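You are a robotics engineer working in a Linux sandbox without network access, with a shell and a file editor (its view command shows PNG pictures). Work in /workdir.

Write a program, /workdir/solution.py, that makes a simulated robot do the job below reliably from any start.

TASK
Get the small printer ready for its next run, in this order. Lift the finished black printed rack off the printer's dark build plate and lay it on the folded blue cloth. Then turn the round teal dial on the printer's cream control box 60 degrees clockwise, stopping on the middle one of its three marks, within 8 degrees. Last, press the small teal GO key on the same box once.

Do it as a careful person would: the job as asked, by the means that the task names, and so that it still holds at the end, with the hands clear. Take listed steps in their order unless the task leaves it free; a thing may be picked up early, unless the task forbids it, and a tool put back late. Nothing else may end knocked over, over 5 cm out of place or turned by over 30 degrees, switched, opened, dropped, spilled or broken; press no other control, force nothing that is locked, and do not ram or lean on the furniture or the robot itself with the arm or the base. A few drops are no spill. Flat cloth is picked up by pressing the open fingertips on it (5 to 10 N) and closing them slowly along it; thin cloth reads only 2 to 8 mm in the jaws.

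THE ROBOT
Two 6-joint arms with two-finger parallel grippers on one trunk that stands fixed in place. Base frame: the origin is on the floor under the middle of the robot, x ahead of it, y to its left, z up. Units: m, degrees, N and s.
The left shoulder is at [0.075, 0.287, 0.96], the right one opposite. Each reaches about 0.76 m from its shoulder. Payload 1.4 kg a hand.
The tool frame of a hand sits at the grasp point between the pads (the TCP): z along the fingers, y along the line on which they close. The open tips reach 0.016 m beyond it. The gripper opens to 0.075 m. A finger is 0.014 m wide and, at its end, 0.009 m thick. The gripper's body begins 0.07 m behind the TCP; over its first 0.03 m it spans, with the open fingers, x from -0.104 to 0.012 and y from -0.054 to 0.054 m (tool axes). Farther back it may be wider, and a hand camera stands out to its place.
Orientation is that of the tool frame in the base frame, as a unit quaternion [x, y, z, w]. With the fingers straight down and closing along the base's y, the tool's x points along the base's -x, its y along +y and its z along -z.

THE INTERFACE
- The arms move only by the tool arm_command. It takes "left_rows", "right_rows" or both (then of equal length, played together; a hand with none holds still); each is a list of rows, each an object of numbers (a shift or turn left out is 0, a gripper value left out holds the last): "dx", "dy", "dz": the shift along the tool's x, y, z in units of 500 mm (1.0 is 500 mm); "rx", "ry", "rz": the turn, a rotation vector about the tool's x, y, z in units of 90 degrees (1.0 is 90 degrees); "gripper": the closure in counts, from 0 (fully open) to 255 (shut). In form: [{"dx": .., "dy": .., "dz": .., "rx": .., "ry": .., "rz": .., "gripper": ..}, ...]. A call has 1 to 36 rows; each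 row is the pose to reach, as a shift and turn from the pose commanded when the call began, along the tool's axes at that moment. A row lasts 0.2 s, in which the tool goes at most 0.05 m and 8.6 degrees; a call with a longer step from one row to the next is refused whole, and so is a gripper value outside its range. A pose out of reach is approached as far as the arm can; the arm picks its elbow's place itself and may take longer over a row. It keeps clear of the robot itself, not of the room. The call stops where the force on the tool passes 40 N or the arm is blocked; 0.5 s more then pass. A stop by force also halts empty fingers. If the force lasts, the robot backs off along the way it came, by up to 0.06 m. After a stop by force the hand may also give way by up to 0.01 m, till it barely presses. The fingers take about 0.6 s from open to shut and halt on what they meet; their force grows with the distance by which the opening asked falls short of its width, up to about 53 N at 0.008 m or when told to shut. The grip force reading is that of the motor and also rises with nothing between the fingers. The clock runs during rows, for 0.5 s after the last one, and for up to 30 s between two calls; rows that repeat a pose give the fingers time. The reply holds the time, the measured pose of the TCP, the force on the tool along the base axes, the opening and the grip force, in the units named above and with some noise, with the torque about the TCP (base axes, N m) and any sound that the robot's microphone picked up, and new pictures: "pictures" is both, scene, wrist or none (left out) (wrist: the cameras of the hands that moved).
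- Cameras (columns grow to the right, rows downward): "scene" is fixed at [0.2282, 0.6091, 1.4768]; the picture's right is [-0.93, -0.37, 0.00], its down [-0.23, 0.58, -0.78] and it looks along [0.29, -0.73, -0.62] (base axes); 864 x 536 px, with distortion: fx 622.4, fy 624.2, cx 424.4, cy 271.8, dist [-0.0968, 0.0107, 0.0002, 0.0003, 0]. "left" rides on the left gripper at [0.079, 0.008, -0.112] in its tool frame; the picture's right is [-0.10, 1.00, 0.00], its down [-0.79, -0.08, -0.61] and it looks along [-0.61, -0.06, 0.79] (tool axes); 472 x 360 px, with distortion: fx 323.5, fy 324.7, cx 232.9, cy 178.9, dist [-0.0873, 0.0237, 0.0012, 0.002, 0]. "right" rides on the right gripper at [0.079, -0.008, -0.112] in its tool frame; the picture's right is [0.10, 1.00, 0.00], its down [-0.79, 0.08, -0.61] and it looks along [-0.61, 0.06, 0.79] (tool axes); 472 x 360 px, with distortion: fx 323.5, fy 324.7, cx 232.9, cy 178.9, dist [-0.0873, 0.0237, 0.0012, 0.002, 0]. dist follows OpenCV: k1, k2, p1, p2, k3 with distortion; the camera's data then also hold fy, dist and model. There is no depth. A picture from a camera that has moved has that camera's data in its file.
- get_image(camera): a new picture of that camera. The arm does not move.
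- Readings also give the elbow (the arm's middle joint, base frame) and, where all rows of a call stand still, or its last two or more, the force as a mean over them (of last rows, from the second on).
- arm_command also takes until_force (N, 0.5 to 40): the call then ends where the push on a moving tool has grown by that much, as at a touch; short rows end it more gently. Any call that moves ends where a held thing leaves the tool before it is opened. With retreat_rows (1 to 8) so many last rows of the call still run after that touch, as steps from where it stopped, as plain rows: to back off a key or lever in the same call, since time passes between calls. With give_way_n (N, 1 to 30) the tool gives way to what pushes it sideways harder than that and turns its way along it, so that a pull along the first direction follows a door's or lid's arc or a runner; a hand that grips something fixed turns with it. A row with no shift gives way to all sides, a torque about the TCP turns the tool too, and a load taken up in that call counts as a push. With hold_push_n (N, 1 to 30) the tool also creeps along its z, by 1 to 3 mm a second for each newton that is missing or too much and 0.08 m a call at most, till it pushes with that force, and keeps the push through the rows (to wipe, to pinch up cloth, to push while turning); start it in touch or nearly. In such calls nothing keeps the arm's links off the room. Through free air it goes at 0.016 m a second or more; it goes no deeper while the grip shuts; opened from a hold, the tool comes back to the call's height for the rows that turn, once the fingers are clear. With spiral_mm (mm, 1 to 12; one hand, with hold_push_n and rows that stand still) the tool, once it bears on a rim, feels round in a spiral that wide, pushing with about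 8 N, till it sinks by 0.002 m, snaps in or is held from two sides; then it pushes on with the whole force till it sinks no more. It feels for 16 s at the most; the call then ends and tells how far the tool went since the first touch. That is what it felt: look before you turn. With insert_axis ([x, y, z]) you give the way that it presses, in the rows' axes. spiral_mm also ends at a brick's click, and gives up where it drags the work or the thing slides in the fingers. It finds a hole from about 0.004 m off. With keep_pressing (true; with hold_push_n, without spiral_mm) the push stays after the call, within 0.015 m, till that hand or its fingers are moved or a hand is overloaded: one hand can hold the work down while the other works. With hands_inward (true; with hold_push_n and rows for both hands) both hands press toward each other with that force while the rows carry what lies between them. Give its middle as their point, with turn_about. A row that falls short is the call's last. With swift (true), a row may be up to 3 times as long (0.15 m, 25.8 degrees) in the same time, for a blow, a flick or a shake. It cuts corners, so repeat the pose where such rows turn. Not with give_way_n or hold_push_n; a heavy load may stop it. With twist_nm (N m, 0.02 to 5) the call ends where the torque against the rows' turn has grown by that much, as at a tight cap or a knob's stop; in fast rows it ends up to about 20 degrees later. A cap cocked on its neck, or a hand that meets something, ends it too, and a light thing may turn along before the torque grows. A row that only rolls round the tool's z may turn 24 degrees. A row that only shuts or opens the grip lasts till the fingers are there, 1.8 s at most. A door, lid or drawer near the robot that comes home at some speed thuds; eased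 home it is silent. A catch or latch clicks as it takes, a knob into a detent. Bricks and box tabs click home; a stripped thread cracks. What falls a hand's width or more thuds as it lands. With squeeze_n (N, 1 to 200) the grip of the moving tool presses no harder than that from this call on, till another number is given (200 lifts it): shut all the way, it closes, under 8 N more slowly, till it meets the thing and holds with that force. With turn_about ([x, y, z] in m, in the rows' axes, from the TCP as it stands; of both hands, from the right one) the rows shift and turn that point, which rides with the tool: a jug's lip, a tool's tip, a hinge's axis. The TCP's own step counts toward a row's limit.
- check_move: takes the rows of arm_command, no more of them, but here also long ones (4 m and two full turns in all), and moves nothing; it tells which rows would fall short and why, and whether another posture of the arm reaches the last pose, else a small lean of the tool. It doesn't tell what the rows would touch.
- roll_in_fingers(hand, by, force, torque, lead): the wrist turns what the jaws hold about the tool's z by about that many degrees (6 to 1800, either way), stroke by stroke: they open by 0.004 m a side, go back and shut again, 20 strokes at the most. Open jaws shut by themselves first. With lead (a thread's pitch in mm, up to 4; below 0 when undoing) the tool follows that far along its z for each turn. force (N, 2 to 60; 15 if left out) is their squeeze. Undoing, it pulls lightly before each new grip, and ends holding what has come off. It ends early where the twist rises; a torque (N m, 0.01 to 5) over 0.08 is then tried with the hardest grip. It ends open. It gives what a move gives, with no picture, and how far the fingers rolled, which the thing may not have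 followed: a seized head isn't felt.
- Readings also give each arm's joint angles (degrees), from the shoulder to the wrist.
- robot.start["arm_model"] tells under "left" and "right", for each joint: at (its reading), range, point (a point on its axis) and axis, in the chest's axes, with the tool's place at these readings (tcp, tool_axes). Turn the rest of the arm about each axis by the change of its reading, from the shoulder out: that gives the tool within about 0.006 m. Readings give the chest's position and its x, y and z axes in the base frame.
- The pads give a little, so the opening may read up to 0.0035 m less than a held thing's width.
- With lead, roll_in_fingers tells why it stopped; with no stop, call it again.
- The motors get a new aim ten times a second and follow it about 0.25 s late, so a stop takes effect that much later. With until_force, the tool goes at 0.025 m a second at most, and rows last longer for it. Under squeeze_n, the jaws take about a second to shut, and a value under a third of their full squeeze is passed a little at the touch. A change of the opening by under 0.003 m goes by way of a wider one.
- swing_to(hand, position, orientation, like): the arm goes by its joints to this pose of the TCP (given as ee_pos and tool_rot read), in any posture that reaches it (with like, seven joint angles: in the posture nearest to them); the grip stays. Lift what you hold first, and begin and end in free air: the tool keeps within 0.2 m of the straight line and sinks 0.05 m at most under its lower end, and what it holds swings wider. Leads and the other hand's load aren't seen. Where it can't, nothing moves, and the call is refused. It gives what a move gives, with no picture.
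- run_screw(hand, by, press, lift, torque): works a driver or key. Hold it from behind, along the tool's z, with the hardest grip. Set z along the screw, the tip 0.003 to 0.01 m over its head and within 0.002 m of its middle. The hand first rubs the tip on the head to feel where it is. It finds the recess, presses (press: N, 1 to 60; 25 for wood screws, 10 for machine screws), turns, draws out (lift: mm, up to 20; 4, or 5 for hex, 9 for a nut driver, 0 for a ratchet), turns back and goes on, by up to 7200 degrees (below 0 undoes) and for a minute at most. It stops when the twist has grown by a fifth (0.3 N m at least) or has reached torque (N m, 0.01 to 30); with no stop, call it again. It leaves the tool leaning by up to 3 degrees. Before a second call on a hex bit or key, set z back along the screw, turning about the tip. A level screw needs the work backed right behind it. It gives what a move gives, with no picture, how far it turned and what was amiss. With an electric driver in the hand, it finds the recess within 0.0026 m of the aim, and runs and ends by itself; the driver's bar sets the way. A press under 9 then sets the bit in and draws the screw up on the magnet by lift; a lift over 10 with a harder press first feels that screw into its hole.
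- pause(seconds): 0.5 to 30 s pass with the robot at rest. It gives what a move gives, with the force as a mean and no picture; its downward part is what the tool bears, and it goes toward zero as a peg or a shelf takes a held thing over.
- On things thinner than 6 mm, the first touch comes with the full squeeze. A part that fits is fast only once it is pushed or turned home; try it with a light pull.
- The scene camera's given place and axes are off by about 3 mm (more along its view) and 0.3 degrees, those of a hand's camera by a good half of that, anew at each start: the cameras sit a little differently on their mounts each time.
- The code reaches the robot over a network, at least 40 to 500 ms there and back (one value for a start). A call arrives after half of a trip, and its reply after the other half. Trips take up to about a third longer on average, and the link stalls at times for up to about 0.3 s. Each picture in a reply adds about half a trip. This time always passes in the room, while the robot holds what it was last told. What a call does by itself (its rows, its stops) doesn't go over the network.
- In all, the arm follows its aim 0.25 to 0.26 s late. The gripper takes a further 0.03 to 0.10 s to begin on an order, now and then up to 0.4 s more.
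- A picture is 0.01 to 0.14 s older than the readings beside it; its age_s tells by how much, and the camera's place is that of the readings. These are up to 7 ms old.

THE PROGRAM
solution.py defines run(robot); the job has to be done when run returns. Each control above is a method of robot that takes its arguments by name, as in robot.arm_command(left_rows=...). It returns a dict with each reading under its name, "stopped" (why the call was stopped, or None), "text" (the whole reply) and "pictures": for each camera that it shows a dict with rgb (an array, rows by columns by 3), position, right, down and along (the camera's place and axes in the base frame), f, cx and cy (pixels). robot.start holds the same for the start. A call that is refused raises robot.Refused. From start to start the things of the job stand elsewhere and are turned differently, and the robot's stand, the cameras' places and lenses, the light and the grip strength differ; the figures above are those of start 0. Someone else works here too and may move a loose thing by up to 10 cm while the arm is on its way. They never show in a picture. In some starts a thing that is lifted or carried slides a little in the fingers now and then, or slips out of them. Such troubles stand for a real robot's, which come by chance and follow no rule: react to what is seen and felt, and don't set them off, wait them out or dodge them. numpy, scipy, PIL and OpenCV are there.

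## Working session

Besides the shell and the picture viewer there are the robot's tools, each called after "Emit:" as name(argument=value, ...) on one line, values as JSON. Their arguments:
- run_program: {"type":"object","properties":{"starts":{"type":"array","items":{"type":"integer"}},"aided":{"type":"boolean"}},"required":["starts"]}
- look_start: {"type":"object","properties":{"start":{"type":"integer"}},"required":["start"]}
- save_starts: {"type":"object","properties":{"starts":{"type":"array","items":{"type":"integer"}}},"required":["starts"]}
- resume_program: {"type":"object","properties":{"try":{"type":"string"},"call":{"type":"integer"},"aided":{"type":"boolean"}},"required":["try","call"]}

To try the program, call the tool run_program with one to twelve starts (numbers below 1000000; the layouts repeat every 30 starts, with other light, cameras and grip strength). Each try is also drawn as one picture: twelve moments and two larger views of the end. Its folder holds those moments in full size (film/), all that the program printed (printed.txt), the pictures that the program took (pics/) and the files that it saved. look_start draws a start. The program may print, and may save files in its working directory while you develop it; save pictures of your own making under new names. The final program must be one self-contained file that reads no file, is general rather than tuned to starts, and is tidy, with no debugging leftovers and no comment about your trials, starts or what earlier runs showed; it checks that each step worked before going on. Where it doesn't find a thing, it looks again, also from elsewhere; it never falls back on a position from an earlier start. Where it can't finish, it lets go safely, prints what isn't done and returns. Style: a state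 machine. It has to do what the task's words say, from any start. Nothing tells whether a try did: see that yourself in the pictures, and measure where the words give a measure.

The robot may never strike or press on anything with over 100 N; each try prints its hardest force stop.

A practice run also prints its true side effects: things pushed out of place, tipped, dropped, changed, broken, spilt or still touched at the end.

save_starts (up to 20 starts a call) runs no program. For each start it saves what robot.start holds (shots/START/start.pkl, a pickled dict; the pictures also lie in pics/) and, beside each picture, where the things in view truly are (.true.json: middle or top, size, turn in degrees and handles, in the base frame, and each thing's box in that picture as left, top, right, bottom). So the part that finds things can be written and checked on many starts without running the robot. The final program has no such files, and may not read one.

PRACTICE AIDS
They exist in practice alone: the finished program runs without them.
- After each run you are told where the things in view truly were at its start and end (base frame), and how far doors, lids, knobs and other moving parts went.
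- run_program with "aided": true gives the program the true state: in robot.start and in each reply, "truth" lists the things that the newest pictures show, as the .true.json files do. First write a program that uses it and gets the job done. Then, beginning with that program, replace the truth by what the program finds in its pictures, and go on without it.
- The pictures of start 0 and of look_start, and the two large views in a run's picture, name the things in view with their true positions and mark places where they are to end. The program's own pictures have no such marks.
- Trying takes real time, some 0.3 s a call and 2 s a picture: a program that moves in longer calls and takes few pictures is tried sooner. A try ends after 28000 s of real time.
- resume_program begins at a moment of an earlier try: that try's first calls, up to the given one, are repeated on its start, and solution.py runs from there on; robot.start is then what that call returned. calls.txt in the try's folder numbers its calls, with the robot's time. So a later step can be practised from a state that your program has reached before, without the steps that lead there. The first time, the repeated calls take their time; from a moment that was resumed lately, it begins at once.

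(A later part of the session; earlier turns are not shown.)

Emit:
run_program(starts=[305,336,368,400,431,462,494,525,556,587,618,652])

```text
start 305: the program ran to its end; ended at 408 s after 196 calls; force stops 0; side effects: none; picture: runs/048_start305/film.png
truly, at the start (base frame, m): printed tool rack middle [0.71, -0.1, 0.86], turned -38.0 degrees; folded cleaning cloth middle [0.399, 0.171, 0.77], turned -178.0 degrees; small printer dial middle [0.57, 0.017, 0.803], turned to 0.0 degrees (shut 0.0, open 120.0); go key middle [0.597, -0.023, 0.794], slid to -0.0 (shut 0.0, open 0.002); usb stick middle [0.403, 0.424, 0.764], turned -25.0 degrees; small printer type key middle [0.62, -0.003, 0.805], slid to -0.0 (shut 0.0, open 0.002); small printer feed tube middle [0.691, 0.158, 1.117]
truly, at the end (base frame, m): printed tool rack middle [0.401, 0.179, 0.79], turned 46.0 degrees; folded cleaning cloth middle [0.399, 0.171, 0.77], turned -178.0 degrees; small printer dial middle [0.57, 0.017, 0.803], turned to 59.3 degrees (shut 0.0, open 120.0); go key middle [0.597, -0.023, 0.794], slid to -0.0 (shut 0.0, open 0.002); art brush middle [0.246, 0.571, 0.765], turned -43.0 degrees; marker pen middle [0.251, 0.605, 0.769], turned -48.0 degrees; printed enclosure middle [0.385, 0.555, 0.771], turned -45.0 degrees; usb stick middle [0.403, 0.424, 0.764], turned -25.0 degrees; printed plaque middle [0.302, 0.634, 0.767], turned -45.0 degrees; filler tin lid middle [0.164, 0.681, 0.762], turned -20.0 degrees; dryer dial middle [0.404, 0.634, 0.784], turned to 0.0 degrees (shut 0.0, open 120.0); nozzle dish middle [0.463, 0.485, 0.767], turned 45.0 degrees; filler tin middle [0.233, 0.707, 0.771], turned -45.0 degrees; dryer start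 key middle [0.365, 0.683, 0.786], slid to -0.0 (shut 0.0, open 0.002); bench scale tare button middle [0.109, 0.738, 0.779], slid to -0.0 (shut 0.0, open 0.002); printed sensor case middle [0.509, 0.559, 0.768], turned -54.0 degrees
truly, parts that move: small printer dial turns from 0 (shut) to 120 (open) degrees: 0 at the start, 0 to 59.3 on the way, 59.3 at the end; go key slides from 0 (shut) to 2 (open) mm: -0 at the start, -0 to 2 on the way, -0 at the end; small printer type key slides from 0 (shut) to 2 (open) mm: -0 at the start, -0 to -0 on the way, -0 at the end; dryer start key slides from 0 (shut) to 2 (open) mm: -0 at the start, -0 to -0 on the way, -0 at the end; dryer lid turns from 0 (shut) to 95 (open) degrees: -0 at the start, -0 to -0 on the way, -0 at the end; small printer power switch turns from -12 (shut) to 12 (open) degrees: 12 at the start, 12 to 12 on the way, 12 at the end; small printer bed slides from 0 (shut) to 170 (open) mm: 0 at the start, 0 to 0.1 on the way, 0.1 at the end; small printer head slides from -15 (shut) to 210 (open) mm: 0 at the start, 0 to 0 on the way, -0 at the end
pick_rack: the fingers did not get down beside the rack
lay_rack: the right arm was stopped: stopped in row 13 (right hand): the held thing left the tool; the commanded pose is now the measured one
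pick_rack: the rack is no longer where it was
The printer is ready.

start 336: the program ran to its end; ended at 222 s after 120 calls; force stops 0; side effects: none; picture: runs/048_start336/film.png
truly, at the start (base frame, m): printed tool rack middle [0.7, -0.168, 0.86], turned 132.0 degrees; folded cleaning cloth middle [0.412, 0.069, 0.77], turned 126.0 degrees; small printer dial middle [0.57, -0.053, 0.803], turned to 0.0 degrees (shut 0.0, open 120.0); go key middle [0.597, -0.094, 0.794], slid to -0.0 (shut 0.0, open 0.002); usb stick middle [0.403, 0.354, 0.764], turned -25.0 degrees; small printer type key middle [0.62, -0.074, 0.805], slid to -0.0 (shut 0.0, open 0.002); small printer feed tube middle [0.691, 0.087, 1.117]; crimson pla spool middle [0.59, 0.308, 0.81], turned -25.0 degrees; brass nozzle middle [0.454, 0.405, 0.769], turned -45.0 degrees
truly, at the end (base frame, m): printed tool rack middle [0.432, 0.071, 0.79], turned -111.0 degrees; folded cleaning cloth middle [0.412, 0.069, 0.77], turned 126.0 degrees; small printer dial middle [0.57, -0.053, 0.803], turned to 59.6 degrees (shut 0.0, open 120.0); go key middle [0.597, -0.094, 0.794], slid to -0.0 (shut 0.0, open 0.002); art brush middle [0.246, 0.501, 0.765], turned -43.0 degrees; marker pen middle [0.251, 0.534, 0.769], turned -48.0 degrees; printed plaque middle [0.302, 0.564, 0.767], turned -45.0 degrees; printed enclosure middle [0.385, 0.485, 0.771], turned -45.0 degrees; filler tin lid middle [0.165, 0.61, 0.762], turned -20.0 degrees; filler tin middle [0.233, 0.636, 0.771], turned -45.0 degrees; dryer dial middle [0.404, 0.563, 0.784], turned to 0.0 degrees (shut 0.0, open 120.0); dryer start key middle [0.365, 0.612, 0.786], slid to -0.0 (shut 0.0, open 0.002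); usb stick middle [0.403, 0.354, 0.764], turned -25.0 degrees; brass nozzle middle [0.454, 0.405, 0.769], turned -45.0 degrees; bench scale tare button middle [0.109, 0.668, 0.779], slid to -0.0 (shut 0.0, open 0.002); nozzle dish middle [0.463, 0.414, 0.767], turned 45.0 degrees
truly, parts that move: small printer dial turns from 0 (shut) to 120 (open) degrees: 0 at the start, 0 to 59.7 on the way, 59.6 at the end; go key slides from 0 (shut) to 2 (open) mm: -0 at the start, -0 to 2 on the way, -0 at the end; small printer type key slides from 0 (shut) to 2 (open) mm: -0 at the start, -0 to -0 on the way, -0 at the end; dryer dial turns from 0 (shut) to 120 (open) degrees: 0 at the start, 0 to 0 on the way, 0 at the end; dryer start key slides from 0 (shut) to 2 (open) mm: -0 at the start, -0 to -0 on the way, -0 at the end; bench scale tare button slides from 0 (shut) to 2 (open) mm: -0 at the start, -0 to -0 on the way, -0 at the end; small printer bed slides from 0 (shut) to 170 (open) mm: 0 at the start, 0 to 0 on the way, 0 at the end; small printer head slides from -15 (shut) to 210 (open) mm: 0 at the start, 0 to 0 on the way, 0 at the end
The printer is ready.

start 368: the program ran to its end; ended at 193 s after 119 calls; force stops 0; side effects: none; picture: runs/048_start368/film.png
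truly, at the start (base frame, m): printed tool rack middle [0.688, -0.208, 0.86], turned 139.0 degrees; folded cleaning cloth middle [0.395, 0.039, 0.77], turned 76.0 degrees; small printer dial middle [0.535, -0.089, 0.803], turned to 0.0 degrees (shut 0.0, open 120.0); go key middle [0.562, -0.129, 0.794], slid to -0.0 (shut 0.0, open 0.002); usb stick middle [0.368, 0.318, 0.764], turned -25.0 degrees; brass nozzle middle [0.419, 0.369, 0.769], turned -45.0 degrees; printed enclosure middle [0.35, 0.449, 0.771], turned -45.0 degrees; nozzle dish middle [0.428, 0.378, 0.767], turned 45.0 degrees; brass nozzle middle [0.436, 0.386, 0.769], turned -45.0 degrees; art brush middle [0.211, 0.465, 0.765], turned -43.0 degrees; crimson pla spool middle [0.555, 0.272, 0.81], turned -25.0 degrees; marker pen middle [0.216, 0.499, 0.769], turned -48.0 degrees; dryer dial middle [0.369, 0.528, 0.784], turned to 0.0 degrees (shut 0.0, open 120.0); printed sensor case middle [0.474, 0.453, 0.768], turned -54.0 degrees; printed plaque middle [0.267, 0.528, 0.767], turned -45.0 degrees; dryer start key middle [0.33, 0.577, 0.786], slid to -0.0 (shut 0.0, open 0.002)
truly, at the end (base frame, m): printed tool rack middle [0.405, 0.044, 0.79], turned -158.0 degrees; folded cleaning cloth middle [0.395, 0.039, 0.77], turned 76.0 degrees; small printer dial middle [0.535, -0.089, 0.803], turned to 58.9 degrees (shut 0.0, open 120.0); go key middle [0.562, -0.129, 0.794], slid to -0.0 (shut 0.0, open 0.002); marker pen middle [0.216, 0.499, 0.769], turned -48.0 degrees; art brush middle [0.211, 0.465, 0.765], turned -43.0 degrees; printed plaque middle [0.267, 0.528, 0.767], turned -45.0 degrees; printed enclosure middle [0.35, 0.449, 0.771], turned -45.0 degrees; dryer start key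 middle [0.33, 0.577, 0.786], slid to -0.0 (shut 0.0, open 0.002); filler tin middle [0.198, 0.601, 0.771], turned -45.0 degrees; dryer dial middle [0.369, 0.528, 0.784], turned to 0.0 degrees (shut 0.0, open 120.0); filler tin lid middle [0.129, 0.575, 0.762], turned -20.0 degrees; dryer lid middle [0.407, 0.676, 0.884], turned to -0.0 degrees (shut 0.0, open 95.0); usb stick middle [0.368, 0.318, 0.764], turned -25.0 degrees; brass nozzle middle [0.419, 0.369, 0.769], turned -45.0 degrees; brass nozzle middle [0.436, 0.386, 0.769], turned -45.0 degrees
truly, parts that move: small printer dial turns from 0 (shut) to 120 (open) degrees: 0 at the start, 0 to 58.9 on the way, 58.9 at the end; go key slides from 0 (shut) to 2 (open) mm: -0 at the start, -0 to 1.3 on the way, -0 at the end; dryer dial turns from 0 (shut) to 120 (open) degrees: 0 at the start, 0 to 0 on the way, 0 at the end; dryer start key slides from 0 (shut) to 2 (open) mm: -0 at the start, -0 to -0 on the way, -0 at the end; dryer lid turns from 0 (shut) to 95 (open) degrees: -0 at the start, -0 to -0 on the way, -0 at the end; small printer type key slides from 0 (shut) to 2 (open) mm: -0 at the start, -0 to -0 on the way, -0 at the end; small printer bed slides from 0 (shut) to 170 (open) mm: 0 at the start, 0 to 0.1 on the way, 0.1 at the end; small printer head slides from -15 (shut) to 210 (open) mm: 0 at the start, 0 to 0 on the way, 0 at the end
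The printer is ready.

start 400: the program ran to its end; ended at 256 s after 136 calls; force stops 0; side effects: none; picture: runs/048_start400/film.png
truly, at the start (base frame, m): printed tool rack middle [0.684, -0.134, 0.86], turned 45.0 degrees; folded cleaning cloth middle [0.373, 0.081, 0.77], turned 88.0 degrees; small printer dial middle [0.499, -0.053, 0.803], turned to 0.0 degrees (shut 0.0, open 120.0); go key middle [0.527, -0.094, 0.794], slid to -0.0 (shut 0.0, open 0.002); usb stick middle [0.332, 0.354, 0.764], turned -25.0 degrees; brass nozzle middle [0.383, 0.404, 0.769], turned -45.0 degrees; nozzle dish middle [0.392, 0.414, 0.767], turned 45.0 degrees; brass nozzle middle [0.4, 0.421, 0.769], turned -45.0 degrees; crimson pla spool middle [0.52, 0.308, 0.81], turned -25.0 degrees; printed enclosure middle [0.315, 0.484, 0.771], turned -45.0 degrees; small printer type key middle [0.549, -0.074, 0.805], slid to -0.0 (shut 0.0, open 0.002); art brush middle [0.175, 0.501, 0.765], turned -43.0 degrees; printed sensor case middle [0.438, 0.488, 0.768], turned -54.0 degrees; dryer dial middle [0.334, 0.563, 0.784], turned to 0.0 degrees (shut 0.0, open 120.0); marker pen middle [0.18, 0.534, 0.769], turned -48.0 degrees; printed plaque middle [0.231, 0.564, 0.767], turned -45.0 degrees
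truly, at the end (base frame, m): printed tool rack middle [0.379, 0.085, 0.79], turned 30.0 degrees; folded cleaning cloth middle [0.373, 0.081, 0.77], turned 88.0 degrees; small printer dial middle [0.499, -0.053, 0.803], turned to 58.9 degrees (shut 0.0, open 120.0); go key middle [0.527, -0.094, 0.794], slid to -0.0 (shut 0.0, open 0.002); art brush middle [0.175, 0.501, 0.765], turned -43.0 degrees; marker pen middle [0.18, 0.534, 0.769], turned -48.0 degrees; printed enclosure middle [0.315, 0.484, 0.771], turned -45.0 degrees; printed plaque middle [0.231, 0.564, 0.767], turned -45.0 degrees; dryer dial middle [0.334, 0.563, 0.784], turned to 0.0 degrees (shut 0.0, open 120.0); dryer start key middle [0.294, 0.612, 0.786], slid to -0.0 (shut 0.0, open 0.002); usb stick middle [0.332, 0.354, 0.764], turned -25.0 degrees; filler tin middle [0.163, 0.636, 0.771], turned -45.0 degrees; brass nozzle middle [0.383, 0.404, 0.769], turned -45.0 degrees; filler tin lid middle [0.094, 0.61, 0.762], turned -20.0 degrees; brass nozzle middle [0.4, 0.421, 0.769], turned -45.0 degrees; dryer lid middle [0.372, 0.711, 0.884], turned to -0.0 degrees (shut 0.0, open 95.0)
truly, parts that move: small printer dial turns from 0 (shut) to 120 (open) degrees: 0 at the start, 0 to 58.9 on the way, 58.9 at the end; go key slides from 0 (shut) to 2 (open) mm: -0 at the start, -0 to 1.6 on the way, -0 at the end; small printer type key slides from 0 (shut) to 2 (open) mm: -0 at the start, -0 to -0 on the way, -0 at the end; dryer dial turns from 0 (shut) to 120 (open) degrees: 0 at the start, 0 to 0 on the way, 0 at the end; dryer start key slides from 0 (shut) to 2 (open) mm: -0 at the start, -0 to -0 on the way, -0 at the end; small printer head slides from -15 (shut) to 210 (open) mm: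 0 at the start, 0 to 0 on the way, 0 at the end; small printer bed slides from 0 (shut) to 170 (open) mm: 0 at the start, 0 to 0.1 on the way, 0.1 at the end; small printer beam slides from -80 (shut) to 80 (open) mm: 0 at the start, 0 to 0 on the way, 0 at the end
pick_rack: the rack is no longer where it was
The printer is ready.

start 431: the program ran to its end; ended at 194 s after 104 calls; force stops 0; side effects: none; picture: runs/048_start431/film.png
truly, at the start (base frame, m): printed tool rack middle [0.719, -0.028, 0.86], turned 45.0 degrees; folded cleaning cloth middle [0.393, 0.221, 0.77], turned -43.0 degrees; small printer dial middle [0.535, 0.053, 0.803], turned to 0.0 degrees (shut 0.0, open 120.0); go key middle [0.562, 0.012, 0.794], slid to -0.0 (shut 0.0, open 0.002); small printer feed tube middle [0.655, 0.193, 1.117]; small printer type key middle [0.585, 0.032, 0.805], slid to -0.0 (shut 0.0, open 0.002); usb stick middle [0.368, 0.46, 0.764], turned -25.0 degrees; crimson pla spool middle [0.555, 0.414, 0.81], turned -25.0 degrees
truly, at the end (base frame, m): printed tool rack middle [0.403, 0.224, 0.79], turned 60.0 degrees; folded cleaning cloth middle [0.393, 0.221, 0.77], turned -43.0 degrees; small printer dial middle [0.535, 0.053, 0.803], turned to 59.4 degrees (shut 0.0, open 120.0); go key middle [0.562, 0.012, 0.794], slid to -0.0 (shut 0.0, open 0.002); art brush middle [0.211, 0.607, 0.765], turned -43.0 degrees; usb stick middle [0.368, 0.46, 0.764], turned -25.0 degrees; printed enclosure middle [0.35, 0.59, 0.771], turned -45.0 degrees; marker pen middle [0.216, 0.64, 0.769], turned -48.0 degrees; printed plaque middle [0.267, 0.67, 0.767], turned -45.0 degrees; nozzle dish middle [0.428, 0.52, 0.767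], turned 45.0 degrees; dryer dial middle [0.369, 0.669, 0.784], turned to 0.0 degrees (shut 0.0, open 120.0); dryer start key middle [0.33, 0.718, 0.786], slid to -0.0 (shut 0.0, open 0.002); filler tin lid middle [0.129, 0.716, 0.762], turned -20.0 degrees; filler tin middle [0.198, 0.742, 0.771], turned -45.0 degrees; printed sensor case middle [0.474, 0.594, 0.768], turned -54.0 degrees; crimson pla spool middle [0.555, 0.414, 0.81], turned -25.0 degrees
truly, parts that move: small printer dial turns from 0 (shut) to 120 (open) degrees: 0 at the start, 0 to 59.4 on the way, 59.4 at the end; go key slides from 0 (shut) to 2 (open) mm: -0 at the start, -0 to 1.5 on the way, -0 at the end; small printer type key slides from 0 (shut) to 2 (open) mm: -0 at the start, -0 to -0 on the way, -0 at the end; dryer dial turns from 0 (shut) to 120 (open) degrees: 0 at the start, 0 to 0 on the way, 0 at the end; dryer start key slides from 0 (shut) to 2 (open) mm: -0 at the start, -0 to -0 on the way, -0 at the end; small printer bed slides from 0 (shut) to 170 (open) mm: 0 at the start, 0 to 0 on the way, 0 at the end; small printer head slides from -15 (shut) to 210 (open) mm: 0 at the start, 0 to 0 on the way, 0 at the end; small printer beam slides from -80 (shut) to 80 (open) mm: 0 at the start, 0 to 0 on the way, 0 at the end
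The printer is ready.

start 462: the program ran to its end; ended at 193 s after 105 calls; force stops 0; side effects: none; picture: runs/048_start462/film.png
truly, at the start (base frame, m): printed tool rack middle [0.755, -0.134, 0.86], turned 45.0 degrees; folded cleaning cloth middle [0.414, 0.069, 0.77], turned 82.0 degrees; small printer dial middle [0.57, -0.053, 0.803], turned to 0.0 degrees (shut 0.0, open 120.0); go key middle [0.597, -0.094, 0.794], slid to -0.0 (shut 0.0, open 0.002); usb stick middle [0.403, 0.354, 0.764], turned -25.0 degrees; printed enclosure middle [0.385, 0.485, 0.771], turned -45.0 degrees; nozzle dish middle [0.463, 0.414, 0.767], turned 45.0 degrees; art brush middle [0.246, 0.501, 0.765], turned -43.0 degrees; marker pen middle [0.251, 0.534, 0.769], turned -48.0 degrees; crimson pla spool middle [0.59, 0.308, 0.81], turned -25.0 degrees; printed plaque middle [0.302, 0.564, 0.767], turned -45.0 degrees; dryer dial middle [0.404, 0.563, 0.784], turned to 0.0 degrees (shut 0.0, open 120.0); printed sensor case middle [0.509, 0.488, 0.768], turned -54.0 degrees; dryer start key middle [0.365, 0.612, 0.786], slid to -0.0 (shut 0.0, open 0.002); small printer type key middle [0.62, -0.074, 0.805], slid to -0.0 (shut 0.0, open 0.002); glue stick middle [0.534, 0.569, 0.808], turned -45.0 degrees
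truly, at the end (base frame, m): printed tool rack middle [0.408, 0.063, 0.79], turned 37.0 degrees; folded cleaning cloth middle [0.414, 0.069, 0.77], turned 82.0 degrees; small printer dial middle [0.57, -0.053, 0.803], turned to 59.2 degrees (shut 0.0, open 120.0); go key middle [0.597, -0.094, 0.794], slid to -0.0 (shut 0.0, open 0.002); art brush middle [0.246, 0.501, 0.765], turned -43.0 degrees; marker pen middle [0.251, 0.534, 0.769], turned -48.0 degrees; printed plaque middle [0.302, 0.564, 0.767], turned -45.0 degrees; printed enclosure middle [0.385, 0.485, 0.771], turned -45.0 degrees; filler tin lid middle [0.165, 0.61, 0.762], turned -20.0 degrees; filler tin middle [0.233, 0.636, 0.771], turned -45.0 degrees; dryer start key middle [0.365, 0.612, 0.786], slid to -0.0 (shut 0.0, open 0.002); dryer dial middle [0.404, 0.563, 0.784], turned to 0.0 degrees (shut 0.0, open 120.0); usb stick middle [0.403, 0.354, 0.764], turned -25.0 degrees; bench scale tare button middle [0.109, 0.668, 0.779], slid to -0.0 (shut 0.0, open 0.002); nozzle dish middle [0.463, 0.414, 0.767], turned 45.0 degrees; dryer lid middle [0.442, 0.712, 0.884], turned to -0.0 degrees (shut 0.0, open 95.0)
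truly, parts that move: small printer dial turns from 0 (shut) to 120 (open) degrees: 0 at the start, 0 to 59.2 on the way, 59.2 at the end; go key slides from 0 (shut) to 2 (open) mm: -0 at the start, -0 to 1.4 on the way, -0 at the end; dryer dial turns from 0 (shut) to 120 (open) degrees: 0 at the start, 0 to 0 on the way, 0 at the end; dryer start key slides from 0 (shut) to 2 (open) mm: -0 at the start, -0 to -0 on the way, -0 at the end; small printer type key slides from 0 (shut) to 2 (open) mm: -0 at the start, -0 to -0 on the way, -0 at the end; bench scale tare button slides from 0 (shut) to 2 (open) mm: -0 at the start, -0 to -0 on the way, -0 at the end; dryer lid turns from 0 (shut) to 95 (open) degrees: -0 at the start, -0 to -0 on the way, -0 at the end; small printer head slides from -15 (shut) to 210 (open) mm: 0 at the start, 0 to 0 on the way, 0 at the end
The printer is ready.

start 494: the program ran to its end; ended at 318 s after 165 calls; force stops 0; side effects: none; picture: runs/048_start494/film.png
truly, at the start (base frame, m): printed tool rack middle [0.755, -0.063, 0.86], turned 45.0 degrees; folded cleaning cloth middle [0.393, 0.194, 0.77], turned 10.0 degrees; small printer dial middle [0.57, 0.017, 0.803], turned to 0.0 degrees (shut 0.0, open 120.0); go key middle [0.597, -0.023, 0.794], slid to -0.0 (shut 0.0, open 0.002); usb stick middle [0.403, 0.424, 0.764], turned -25.0 degrees
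truly, at the end (base frame, m): printed tool rack middle [0.387, 0.186, 0.79], turned 55.0 degrees; folded cleaning cloth middle [0.393, 0.194, 0.77], turned 10.0 degrees; small printer dial middle [0.57, 0.017, 0.803], turned to 60.4 degrees (shut 0.0, open 120.0); go key middle [0.597, -0.023, 0.794], slid to -0.0 (shut 0.0, open 0.002); printed enclosure middle [0.385, 0.555, 0.771], turned -45.0 degrees; usb stick middle [0.403, 0.424, 0.764], turned -25.0 degrees; brass nozzle middle [0.454, 0.475, 0.769], turned -45.0 degrees; nozzle dish middle [0.463, 0.484, 0.767], turned 45.0 degrees; brass nozzle middle [0.471, 0.492, 0.769], turned -45.0 degrees; printed sensor case middle [0.509, 0.559, 0.768], turned -54.0 degrees; dryer lid middle [0.443, 0.782, 0.884], turned to -0.0 degrees (shut 0.0, open 95.0); glue stick middle [0.534, 0.64, 0.808], turned -45.0 degrees; crimson pla spool middle [0.59, 0.378, 0.81], turned -25.0 degrees; small printer spool turntable middle [0.59, 0.378, 0.778], turned to -0.0 degrees (shut 0.0, open 360.0)
truly, parts that move: small printer dial turns from 0 (shut) to 120 (open) degrees: 0 at the start, 0 to 60.4 on the way, 60.4 at the end; go key slides from 0 (shut) to 2 (open) mm: -0 at the start, -0 to 2 on the way, -0 at the end; dryer lid turns from 0 (shut) to 95 (open) degrees: -0 at the start, -0 to -0 on the way, -0 at the end; small printer spool turntable turns from 0 (shut) to 360 (open) degrees: -0 at the start, -0 to -0 on the way, -0 at the end; small printer type key slides from 0 (shut) to 2 (open) mm: -0 at the start, -0 to -0 on the way, -0 at the end; small printer head slides from -15 (shut) to 210 (open) mm: 0 at the start, 0 to 0 on the way, 0 at the end; small printer power switch turns from -12 (shut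) to 12 (open) degrees: 12 at the start, 12 to 12 on the way, 12 at the end; small printer bed slides from 0 (shut) to 170 (open) mm: 0 at the start, 0 to 0 on the way, 0 at the end
pick_rack: the rack is no longer where it was
pick_rack: the fingers did not get down beside the rack
press_go: the key clicked more than once
The printer is ready.

start 525: the program ran to its end; ended at 190 s after 116 calls; force stops 0; side effects: none; picture: runs/048_start525/film.png
truly, at the start (base frame, m): printed tool rack middle [0.79, -0.098, 0.86], turned 45.0 degrees; folded cleaning cloth middle [0.38, 0.168, 0.77], turned 43.0 degrees; small printer dial middle [0.606, -0.018, 0.803], turned to 0.0 degrees (shut 0.0, open 120.0); go key middle [0.633, -0.058, 0.794], slid to -0.0 (shut 0.0, open 0.002); usb stick middle [0.438, 0.389, 0.764], turned -25.0 degrees
truly, at the end (base frame, m): printed tool rack middle [0.392, 0.171, 0.79], turned 92.0 degrees; folded cleaning cloth middle [0.38, 0.168, 0.77], turned 43.0 degrees; small printer dial middle [0.606, -0.018, 0.803], turned to 58.4 degrees (shut 0.0, open 120.0); go key middle [0.633, -0.058, 0.794], slid to -0.0 (shut 0.0, open 0.002); art brush middle [0.281, 0.536, 0.765], turned -43.0 degrees; marker pen middle [0.286, 0.569, 0.769], turned -48.0 degrees; printed plaque middle [0.337, 0.599, 0.767], turned -45.0 degrees; filler tin lid middle [0.2, 0.646, 0.762], turned -20.0 degrees; printed enclosure middle [0.421, 0.52, 0.771], turned -45.0 degrees; filler tin middle [0.268, 0.672, 0.771], turned -45.0 degrees; usb stick middle [0.438, 0.389, 0.764], turned -25.0 degrees; bench scale tare button middle [0.144, 0.703, 0.779], slid to -0.0 (shut 0.0, open 0.002); dryer dial middle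 [0.44, 0.598, 0.784], turned to 0.0 degrees (shut 0.0, open 120.0); brass nozzle middle [0.489, 0.44, 0.769], turned -45.0 degrees; nozzle dish middle [0.498, 0.449, 0.767], turned 45.0 degrees; brass nozzle middle [0.506, 0.457, 0.769], turned -45.0 degrees
truly, parts that move: small printer dial turns from 0 (shut) to 120 (open) degrees: 0 at the start, 0 to 58.4 on the way, 58.4 at the end; go key slides from 0 (shut) to 2 (open) mm: -0 at the start, -0 to 2 on the way, -0 at the end; bench scale tare button slides from 0 (shut) to 2 (open) mm: -0 at the start, -0 to -0 on the way, -0 at the end; dryer dial turns from 0 (shut) to 120 (open) degrees: 0 at the start, 0 to 0 on the way, 0 at the end; small printer type key slides from 0 (shut) to 2 (open) mm: -0 at the start, -0 to -0 on the way, -0 at the end; small printer bed slides from 0 (shut) to 170 (open) mm: 0 at the start, 0 to 0 on the way, 0 at the end; small printer head slides from -15 (shut) to 210 (open) mm: 0 at the start, 0 to 0 on the way, 0 at the end; small printer beam slides from -80 (shut) to 80 (open) mm: 0 at the start, 0 to 0 on the way, 0 at the end
The printer is ready.

start 556: the program ran to its end; ended at 230 s after 116 calls; force stops 0; side effects: none; picture: runs/048_start556/film.png
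truly, at the start (base frame, m): printed tool rack middle [0.716, -0.114, 0.86], turned 141.0 degrees; folded cleaning cloth middle [0.362, 0.214, 0.77], turned -179.0 degrees; small printer dial middle [0.57, 0.017, 0.803], turned to 0.0 degrees (shut 0.0, open 120.0); go key middle [0.597, -0.023, 0.794], slid to -0.0 (shut 0.0, open 0.002); usb stick middle [0.403, 0.424, 0.764], turned -25.0 degrees; small printer type key middle [0.62, -0.004, 0.805], slid to -0.0 (shut 0.0, open 0.002)
truly, at the end (base frame, m): printed tool rack middle [0.388, 0.195, 0.79], turned -156.0 degrees; folded cleaning cloth middle [0.362, 0.214, 0.77], turned -179.0 degrees; small printer dial middle [0.57, 0.017, 0.803], turned to 60.1 degrees (shut 0.0, open 120.0); go key middle [0.597, -0.023, 0.794], slid to -0.0 (shut 0.0, open 0.002); art brush middle [0.246, 0.571, 0.765], turned -43.0 degrees; marker pen middle [0.251, 0.605, 0.769], turned -48.0 degrees; printed enclosure middle [0.385, 0.555, 0.771], turned -45.0 degrees; usb stick middle [0.403, 0.424, 0.764], turned -25.0 degrees; printed plaque middle [0.302, 0.634, 0.767], turned -45.0 degrees; filler tin lid middle [0.165, 0.681, 0.762], turned -20.0 degrees; dryer dial middle [0.404, 0.634, 0.784], turned to 0.0 degrees (shut 0.0, open 120.0); nozzle dish middle [0.463, 0.484, 0.767], turned 45.0 degrees; filler tin middle [0.233, 0.707, 0.771], turned -45.0 degrees; dryer start key middle [0.365, 0.683, 0.786], slid to -0.0 (shut 0.0, open 0.002); bench scale tare button middle [0.109, 0.738, 0.779], slid to -0.0 (shut 0.0, open 0.002); printed sensor case middle [0.509, 0.559, 0.768], turned -54.0 degrees
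truly, parts that move: small printer dial turns from 0 (shut) to 120 (open) degrees: 0 at the start, 0 to 60.1 on the way, 60.1 at the end; go key slides from 0 (shut) to 2 (open) mm: -0 at the start, -0 to 2 on the way, -0 at the end; small printer type key slides from 0 (shut) to 2 (open) mm: -0 at the start, -0 to -0 on the way, -0 at the end; dryer dial turns from 0 (shut) to 120 (open) degrees: 0 at the start, 0 to 0 on the way, 0 at the end; dryer start key slides from 0 (shut) to 2 (open) mm: -0 at the start, -0 to -0 on the way, -0 at the end; bench scale tare button slides from 0 (shut) to 2 (open) mm: -0 at the start, -0 to -0 on the way, -0 at the end; small printer head slides from -15 (shut) to 210 (open) mm: 0 at the start, 0 to 0 on the way, 0 at the end; small printer bed slides from 0 (shut) to 170 (open) mm: 0 at the start, 0 to 0 on the way, 0 at the end
The printer is ready.

start 587: the program ran to its end; ended at 198 s after 118 calls; force stops 0; side effects: none; picture: runs/048_start587/film.png
truly, at the start (base frame, m): printed tool rack middle [0.689, -0.229, 0.86], turned 132.0 degrees; folded cleaning cloth middle [0.365, 0.041, 0.77], turned -160.0 degrees; small printer dial middle [0.5, -0.053, 0.803], turned to 0.0 degrees (shut 0.0, open 120.0); go key middle [0.527, -0.094, 0.794], slid to -0.0 (shut 0.0, open 0.002); usb stick middle [0.332, 0.354, 0.764], turned -25.0 degrees; brass nozzle middle [0.383, 0.405, 0.769], turned -45.0 degrees; nozzle dish middle [0.392, 0.414, 0.767], turned 45.0 degrees; brass nozzle middle [0.4, 0.422, 0.769], turned -45.0 degrees; crimson pla spool middle [0.52, 0.308, 0.81], turned -25.0 degrees; printed enclosure middle [0.314, 0.484, 0.771], turned -45.0 degrees; art brush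 middle [0.175, 0.501, 0.765], turned -43.0 degrees; printed sensor case middle [0.438, 0.488, 0.768], turned -54.0 degrees; dryer dial middle [0.334, 0.563, 0.784], turned to 0.0 degrees (shut 0.0, open 120.0); small printer type key middle [0.549, -0.074, 0.805], slid to -0.0 (shut 0.0, open 0.002); marker pen middle [0.18, 0.534, 0.769], turned -48.0 degrees; printed plaque middle [0.231, 0.564, 0.767], turned -45.0 degrees
truly, at the end (base frame, m): printed tool rack middle [0.379, 0.049, 0.79], turned -119.0 degrees; folded cleaning cloth middle [0.365, 0.041, 0.77], turned -160.0 degrees; small printer dial middle [0.5, -0.053, 0.803], turned to 59.0 degrees (shut 0.0, open 120.0); go key middle [0.527, -0.094, 0.794], slid to -0.0 (shut 0.0, open 0.002); art brush middle [0.175, 0.501, 0.765], turned -43.0 degrees; printed enclosure middle [0.314, 0.484, 0.771], turned -45.0 degrees; marker pen middle [0.18, 0.534, 0.769], turned -48.0 degrees; printed plaque middle [0.231, 0.564, 0.767], turned -45.0 degrees; dryer dial middle [0.334, 0.563, 0.784], turned to 0.0 degrees (shut 0.0, open 120.0); dryer start key middle [0.294, 0.612, 0.786], slid to -0.0 (shut 0.0, open 0.002); usb stick middle [0.332, 0.354, 0.764], turned -25.0 degrees; brass nozzle middle [0.383, 0.405, 0.769], turned -45.0 degrees; brass nozzle middle [0.4, 0.422, 0.769], turned -45.0 degrees; nozzle dish middle [0.392, 0.414, 0.767], turned 45.0 degrees; filler tin middle [0.162, 0.636, 0.771], turned -45.0 degrees; filler tin lid middle [0.094, 0.61, 0.762], turned -20.0 degrees
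truly, parts that move: small printer dial turns from 0 (shut) to 120 (open) degrees: 0 at the start, 0 to 59 on the way, 59 at the end; go key slides from 0 (shut) to 2 (open) mm: -0 at the start, -0 to 1.2 on the way, -0 at the end; dryer dial turns from 0 (shut) to 120 (open) degrees: 0 at the start, 0 to 0 on the way, 0 at the end; small printer type key slides from 0 (shut) to 2 (open) mm: -0 at the start, -0 to -0 on the way, -0 at the end; dryer start key slides from 0 (shut) to 2 (open) mm: -0 at the start, -0 to -0 on the way, -0 at the end; small printer bed slides from 0 (shut) to 170 (open) mm: 0 at the start, 0 to 0 on the way, 0 at the end; small printer head slides from -15 (shut) to 210 (open) mm: 0 at the start, 0 to 0 on the way, 0 at the end; small printer beam slides from -80 (shut) to 80 (open) mm: 0 at the start, 0 to 0 on the way, 0 at the end
The printer is ready.

start 618: the program ran to its end; ended at 191 s after 106 calls; force stops 0; side effects: none; picture: runs/048_start618/film.png
truly, at the start (base frame, m): printed tool rack middle [0.719, -0.098, 0.86], turned 45.0 degrees; folded cleaning cloth middle [0.401, 0.069, 0.77], turned -145.0 degrees; small printer dial middle [0.535, -0.018, 0.803], turned to 0.0 degrees (shut 0.0, open 120.0); go key middle [0.562, -0.059, 0.794], slid to -0.0 (shut 0.0, open 0.002); small printer type key middle [0.585, -0.039, 0.805], slid to -0.0 (shut 0.0, open 0.002); small printer feed tube middle [0.655, 0.122, 1.117]; usb stick middle [0.368, 0.389, 0.764], turned -25.0 degrees; crimson pla spool middle [0.555, 0.343, 0.81], turned -25.0 degrees
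truly, at the end (base frame, m): printed tool rack middle [0.4, 0.075, 0.79], turned 82.0 degrees; folded cleaning cloth middle [0.401, 0.069, 0.77], turned -145.0 degrees; small printer dial middle [0.535, -0.018, 0.803], turned to 58.6 degrees (shut 0.0, open 120.0); go key middle [0.562, -0.059, 0.794], slid to -0.0 (shut 0.0, open 0.002); usb stick middle [0.368, 0.389, 0.764], turned -25.0 degrees; nozzle dish middle [0.428, 0.449, 0.767], turned 45.0 degrees; crimson pla spool middle [0.555, 0.343, 0.81], turned -25.0 degrees; small printer spool turntable middle [0.555, 0.343, 0.778], turned to -0.0 degrees (shut 0.0, open 360.0)
truly, parts that move: small printer dial turns from 0 (shut) to 120 (open) degrees: 0 at the start, 0 to 58.7 on the way, 58.6 at the end; go key slides from 0 (shut) to 2 (open) mm: -0 at the start, -0 to 2 on the way, -0 at the end; small printer type key slides from 0 (shut) to 2 (open) mm: -0 at the start, -0 to -0 on the way, -0 at the end; small printer spool turntable turns from 0 (shut) to 360 (open) degrees: -0 at the start, -0 to -0 on the way, -0 at the end; small printer head slides from -15 (shut) to 210 (open) mm: 0 at the start, 0 to 0 on the way, 0 at the end; small printer bed slides from 0 (shut) to 170 (open) mm: 0 at the start, 0 to 0.1 on the way, 0.1 at the end; small printer power switch turns from -12 (shut) to 12 (open) degrees: 12 at the start, 12 to 12 on the way, 12 at the end; small printer beam slides from -80 (shut) to 80 (open) mm: 0 at the start, 0 to 0 on the way, 0 at the end
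The printer is ready.

start 652: the program ran to its end; ended at 186 s after 106 calls; force stops 0; side effects: none; picture: runs/048_start652/film.png
truly, at the start (base frame, m): printed tool rack middle [0.719, -0.098, 0.86], turned 45.0 degrees; folded cleaning cloth middle [0.427, 0.078, 0.77], turned 24.0 degrees; small printer dial middle [0.535, -0.018, 0.803], turned to 0.0 degrees (shut 0.0, open 120.0); go key middle [0.562, -0.059, 0.794], slid to -0.0 (shut 0.0, open 0.002); usb stick middle [0.368, 0.389, 0.764], turned -25.0 degrees; brass nozzle middle [0.418, 0.44, 0.769], turned -45.0 degrees; nozzle dish middle [0.428, 0.449, 0.767], turned 45.0 degrees; brass nozzle middle [0.435, 0.457, 0.769], turned -45.0 degrees; crimson pla spool middle [0.555, 0.343, 0.81], turned -25.0 degrees; printed enclosure middle [0.35, 0.52, 0.771], turned -45.0 degrees; art brush middle [0.211, 0.536, 0.765], turned -43.0 degrees; marker pen middle [0.215, 0.569, 0.769], turned -48.0 degrees; printed sensor case middle [0.474, 0.523, 0.768], turned -54.0 degrees; dryer dial middle [0.369, 0.598, 0.784], turned to 0.0 degrees (shut 0.0, open 120.0); small printer type key middle [0.585, -0.039, 0.805], slid to -0.0 (shut 0.0, open 0.002); printed plaque middle [0.266, 0.599, 0.767], turned -45.0 degrees
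truly, at the end (base frame, m): printed tool rack middle [0.435, 0.084, 0.79], turned 70.0 degrees; folded cleaning cloth middle [0.427, 0.078, 0.77], turned 24.0 degrees; small printer dial middle [0.535, -0.018, 0.803], turned to 59.1 degrees (shut 0.0, open 120.0); go key middle [0.562, -0.059, 0.794], slid to -0.0 (shut 0.0, open 0.002); art brush middle [0.211, 0.536, 0.765], turned -43.0 degrees; marker pen middle [0.215, 0.569, 0.769], turned -48.0 degrees; printed enclosure middle [0.35, 0.52, 0.771], turned -45.0 degrees; printed plaque middle [0.266, 0.599, 0.767], turned -45.0 degrees; usb stick middle [0.368, 0.389, 0.764], turned -25.0 degrees; dryer dial middle [0.369, 0.598, 0.784], turned to 0.0 degrees (shut 0.0, open 120.0); brass nozzle middle [0.418, 0.44, 0.769], turned -45.0 degrees; dryer start key middle [0.329, 0.648, 0.786], slid to -0.0 (shut 0.0, open 0.002); nozzle dish middle [0.428, 0.449, 0.767], turned 45.0 degrees; brass nozzle middle [0.435, 0.457, 0.769], turned -45.0 degrees; filler tin middle [0.198, 0.672, 0.771], turned -45.0 degrees; filler tin lid middle [0.129, 0.646, 0.762], turned -20.0 degrees
truly, parts that move: small printer dial turns from 0 (shut) to 120 (open) degrees: 0 at the start, 0 to 59.3 on the way, 59.1 at the end; go key slides from 0 (shut) to 2 (open) mm: -0 at the start, -0 to 2 on the way, -0 at the end; dryer dial turns from 0 (shut) to 120 (open) degrees: 0 at the start, 0 to 0 on the way, 0 at the end; small printer type key slides from 0 (shut) to 2 (open) mm: -0 at the start, -0 to -0 on the way, -0 at the end; dryer start key slides from 0 (shut) to 2 (open) mm: -0 at the start, -0 to -0 on the way, -0 at the end; small printer bed slides from 0 (shut) to 170 (open) mm: 0 at the start, 0 to 0 on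 the way, 0 at the end; small printer head slides from -15 (shut) to 210 (open) mm: 0 at the start, 0 to 0 on the way, 0 at the end; small printer power switch turns from -12 (shut) to 12 (open) degrees: 12 at the start, 12 to 12 on the way, 12 at the end
The printer is ready.
```

```bash
cd /workdir && ls && ls dev dev/src && ls runs | tail -20 && cat runs/048_start494/printed.txt
```

```text
dev
pics
runs
shots
solution.py
start0
dev:
b.sh
bi.sh
build.sh
cal1.py
cal2.pkl
cal2.py
cal3.py
cal4.py
cal5.py
cal6.pkl
cal6.py
chk.py
col1.py
drop.py
drop2.py
drop3.py
drop4.py
drop5.py
drop6.py
drop7.py
drop8.py
e1.py
e2.py
e3.py
e4.py
ex_base.py
fall_data.py
final.sh
geo1.py
geo2.py
inj.py
inj2.py
inj_data.py
k1.py
k2.py
k3.py
k4.py
kin.py
l2.py
l3.py
l5.py
lg.py
ln.py
map1.py
map2.py
mk.sh
mkres.py
o1.py
o2.py
o3.py
o4.py
o5.py
o6.py
o7.py
o8.py
o9.py
outc.pkl
ov.py
ov0.png
ov12.png
ov18.png
ov2.py
ov24.png
ov30.png
ov36.png
ov6.png
rec.py
rp.py
sheet.py
src
src_v1
src_v2
src_v3
src_v4
src_v5
t1.py
t10.py
t11.py
t12.py
t13.py
t14.py
t15.py
t16.py
t17.py
t18.py
t19.py
t2.py
t20.py
t21.py
t22.py
t23.py
t24.py
t25.py
t26.py
t3.py
t4.py
t5.py
t6.py
t7.py
t8.py
t9.py
tk.py
track.py
truth.py
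v1.py
v2.py
v3.py
v4.py
v5.py
vis0.py
x1.py
x2.py
xd.py
xk1.py
xk2.py
xk3.py
xk4.py
xk5.py
xk6.py
xk7.py
xk_.py
xkb.py
xs1.py
xs2.py
xs3.py
z.png

dev/src:
10_head.py
20_models.py
30_kin.py
40_vision.py
45_things.py
50_survey.py
60_arm.py
70_plans.py
80_job.py
047_start120
047_start123
047_start124
047_start133
047_start140
047_start141
047_start144
047_start148
048_start305
048_start336
048_start368
048_start400
048_start431
048_start462
048_start494
048_start525
048_start556
048_start587
048_start618
048_start652
pick_rack: the rack is no longer where it was
pick_rack: the fingers did not get down beside the rack
press_go: the key clicked more than once
The printer is ready.
```

```bash
cd /workdir && cat runs/048_start494/calls.txt | tail -40; ls runs/048_start494 runs/048_start494/pics | head -80
```

```text
126 244.1 s arm_command
127 249.3 s arm_command
128 250.4 s arm_command
129 251.9 s arm_command
130 253.1 s arm_command
131 254.2 s arm_command
132 256.1 s arm_command
133 257.3 s arm_command
134 258.6 s arm_command
135 263.4 s arm_command
136 264.5 s arm_command
137 265.8 s arm_command
138 268.0 s arm_command
139 269.7 s arm_command
140 272.3 s arm_command
141 273.6 s pause
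142 273.8 s get_image
143 275.9 s arm_command
144 277.1 s pause
145 277.3 s get_image
146 279.3 s arm_command
147 283.4 s arm_command
148 287.3 s arm_command
149 288.5 s arm_command
150 290.2 s arm_command
151 291.3 s arm_command
152 292.5 s arm_command
153 293.6 s arm_command
154 294.7 s arm_command
155 295.9 s arm_command
156 297.2 s arm_command
157 299.2 s arm_command
158 301.6 s arm_command
159 302.8 s pause
160 303.1 s get_image
161 307.5 s arm_command
162 311.6 s arm_command
163 312.8 s pause
164 313.1 s get_image
165 317.8 s arm_command
runs/048_start494:
calls.txt
film
film.png
pics
printed.txt
solution.py

runs/048_start494/pics:
000_left.json
000_left.png
000_right.json
000_right.png
000_scene.json
000_scene.png
002_scene.json
002_scene.png
007_right.json
007_right.png
013_right.json
013_right.png
016_right.json
016_right.png
020_right.json
020_right.png
023_scene.json
023_scene.png
026_right.json
026_right.png
029_scene.json
029_scene.png
033_right.json
033_right.png
039_right.json
039_right.png
043_right.json
043_right.png
059_scene.json
059_scene.png
060_right.json
060_right.png
067_scene.json
067_scene.png
071_right.json
071_right.png
073_scene.json
073_scene.png
076_right.json
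076_right.png
082_right.json
082_right.png
101_scene.json
101_scene.png
104_right.json
104_right.png
107_scene.json
107_scene.png
110_right.json
110_right.png
115_right.json
115_right.png
133_scene.json
133_scene.png
134_right.json
134_right.png
146_right.json
146_right.png
148_scene.json
148_scene.png
151_right.json
151_right.png
170_right.json
170_right.png
173_right.json
173_right.png
190_right.json
190_right.png
195_right.json
195_right.png
```

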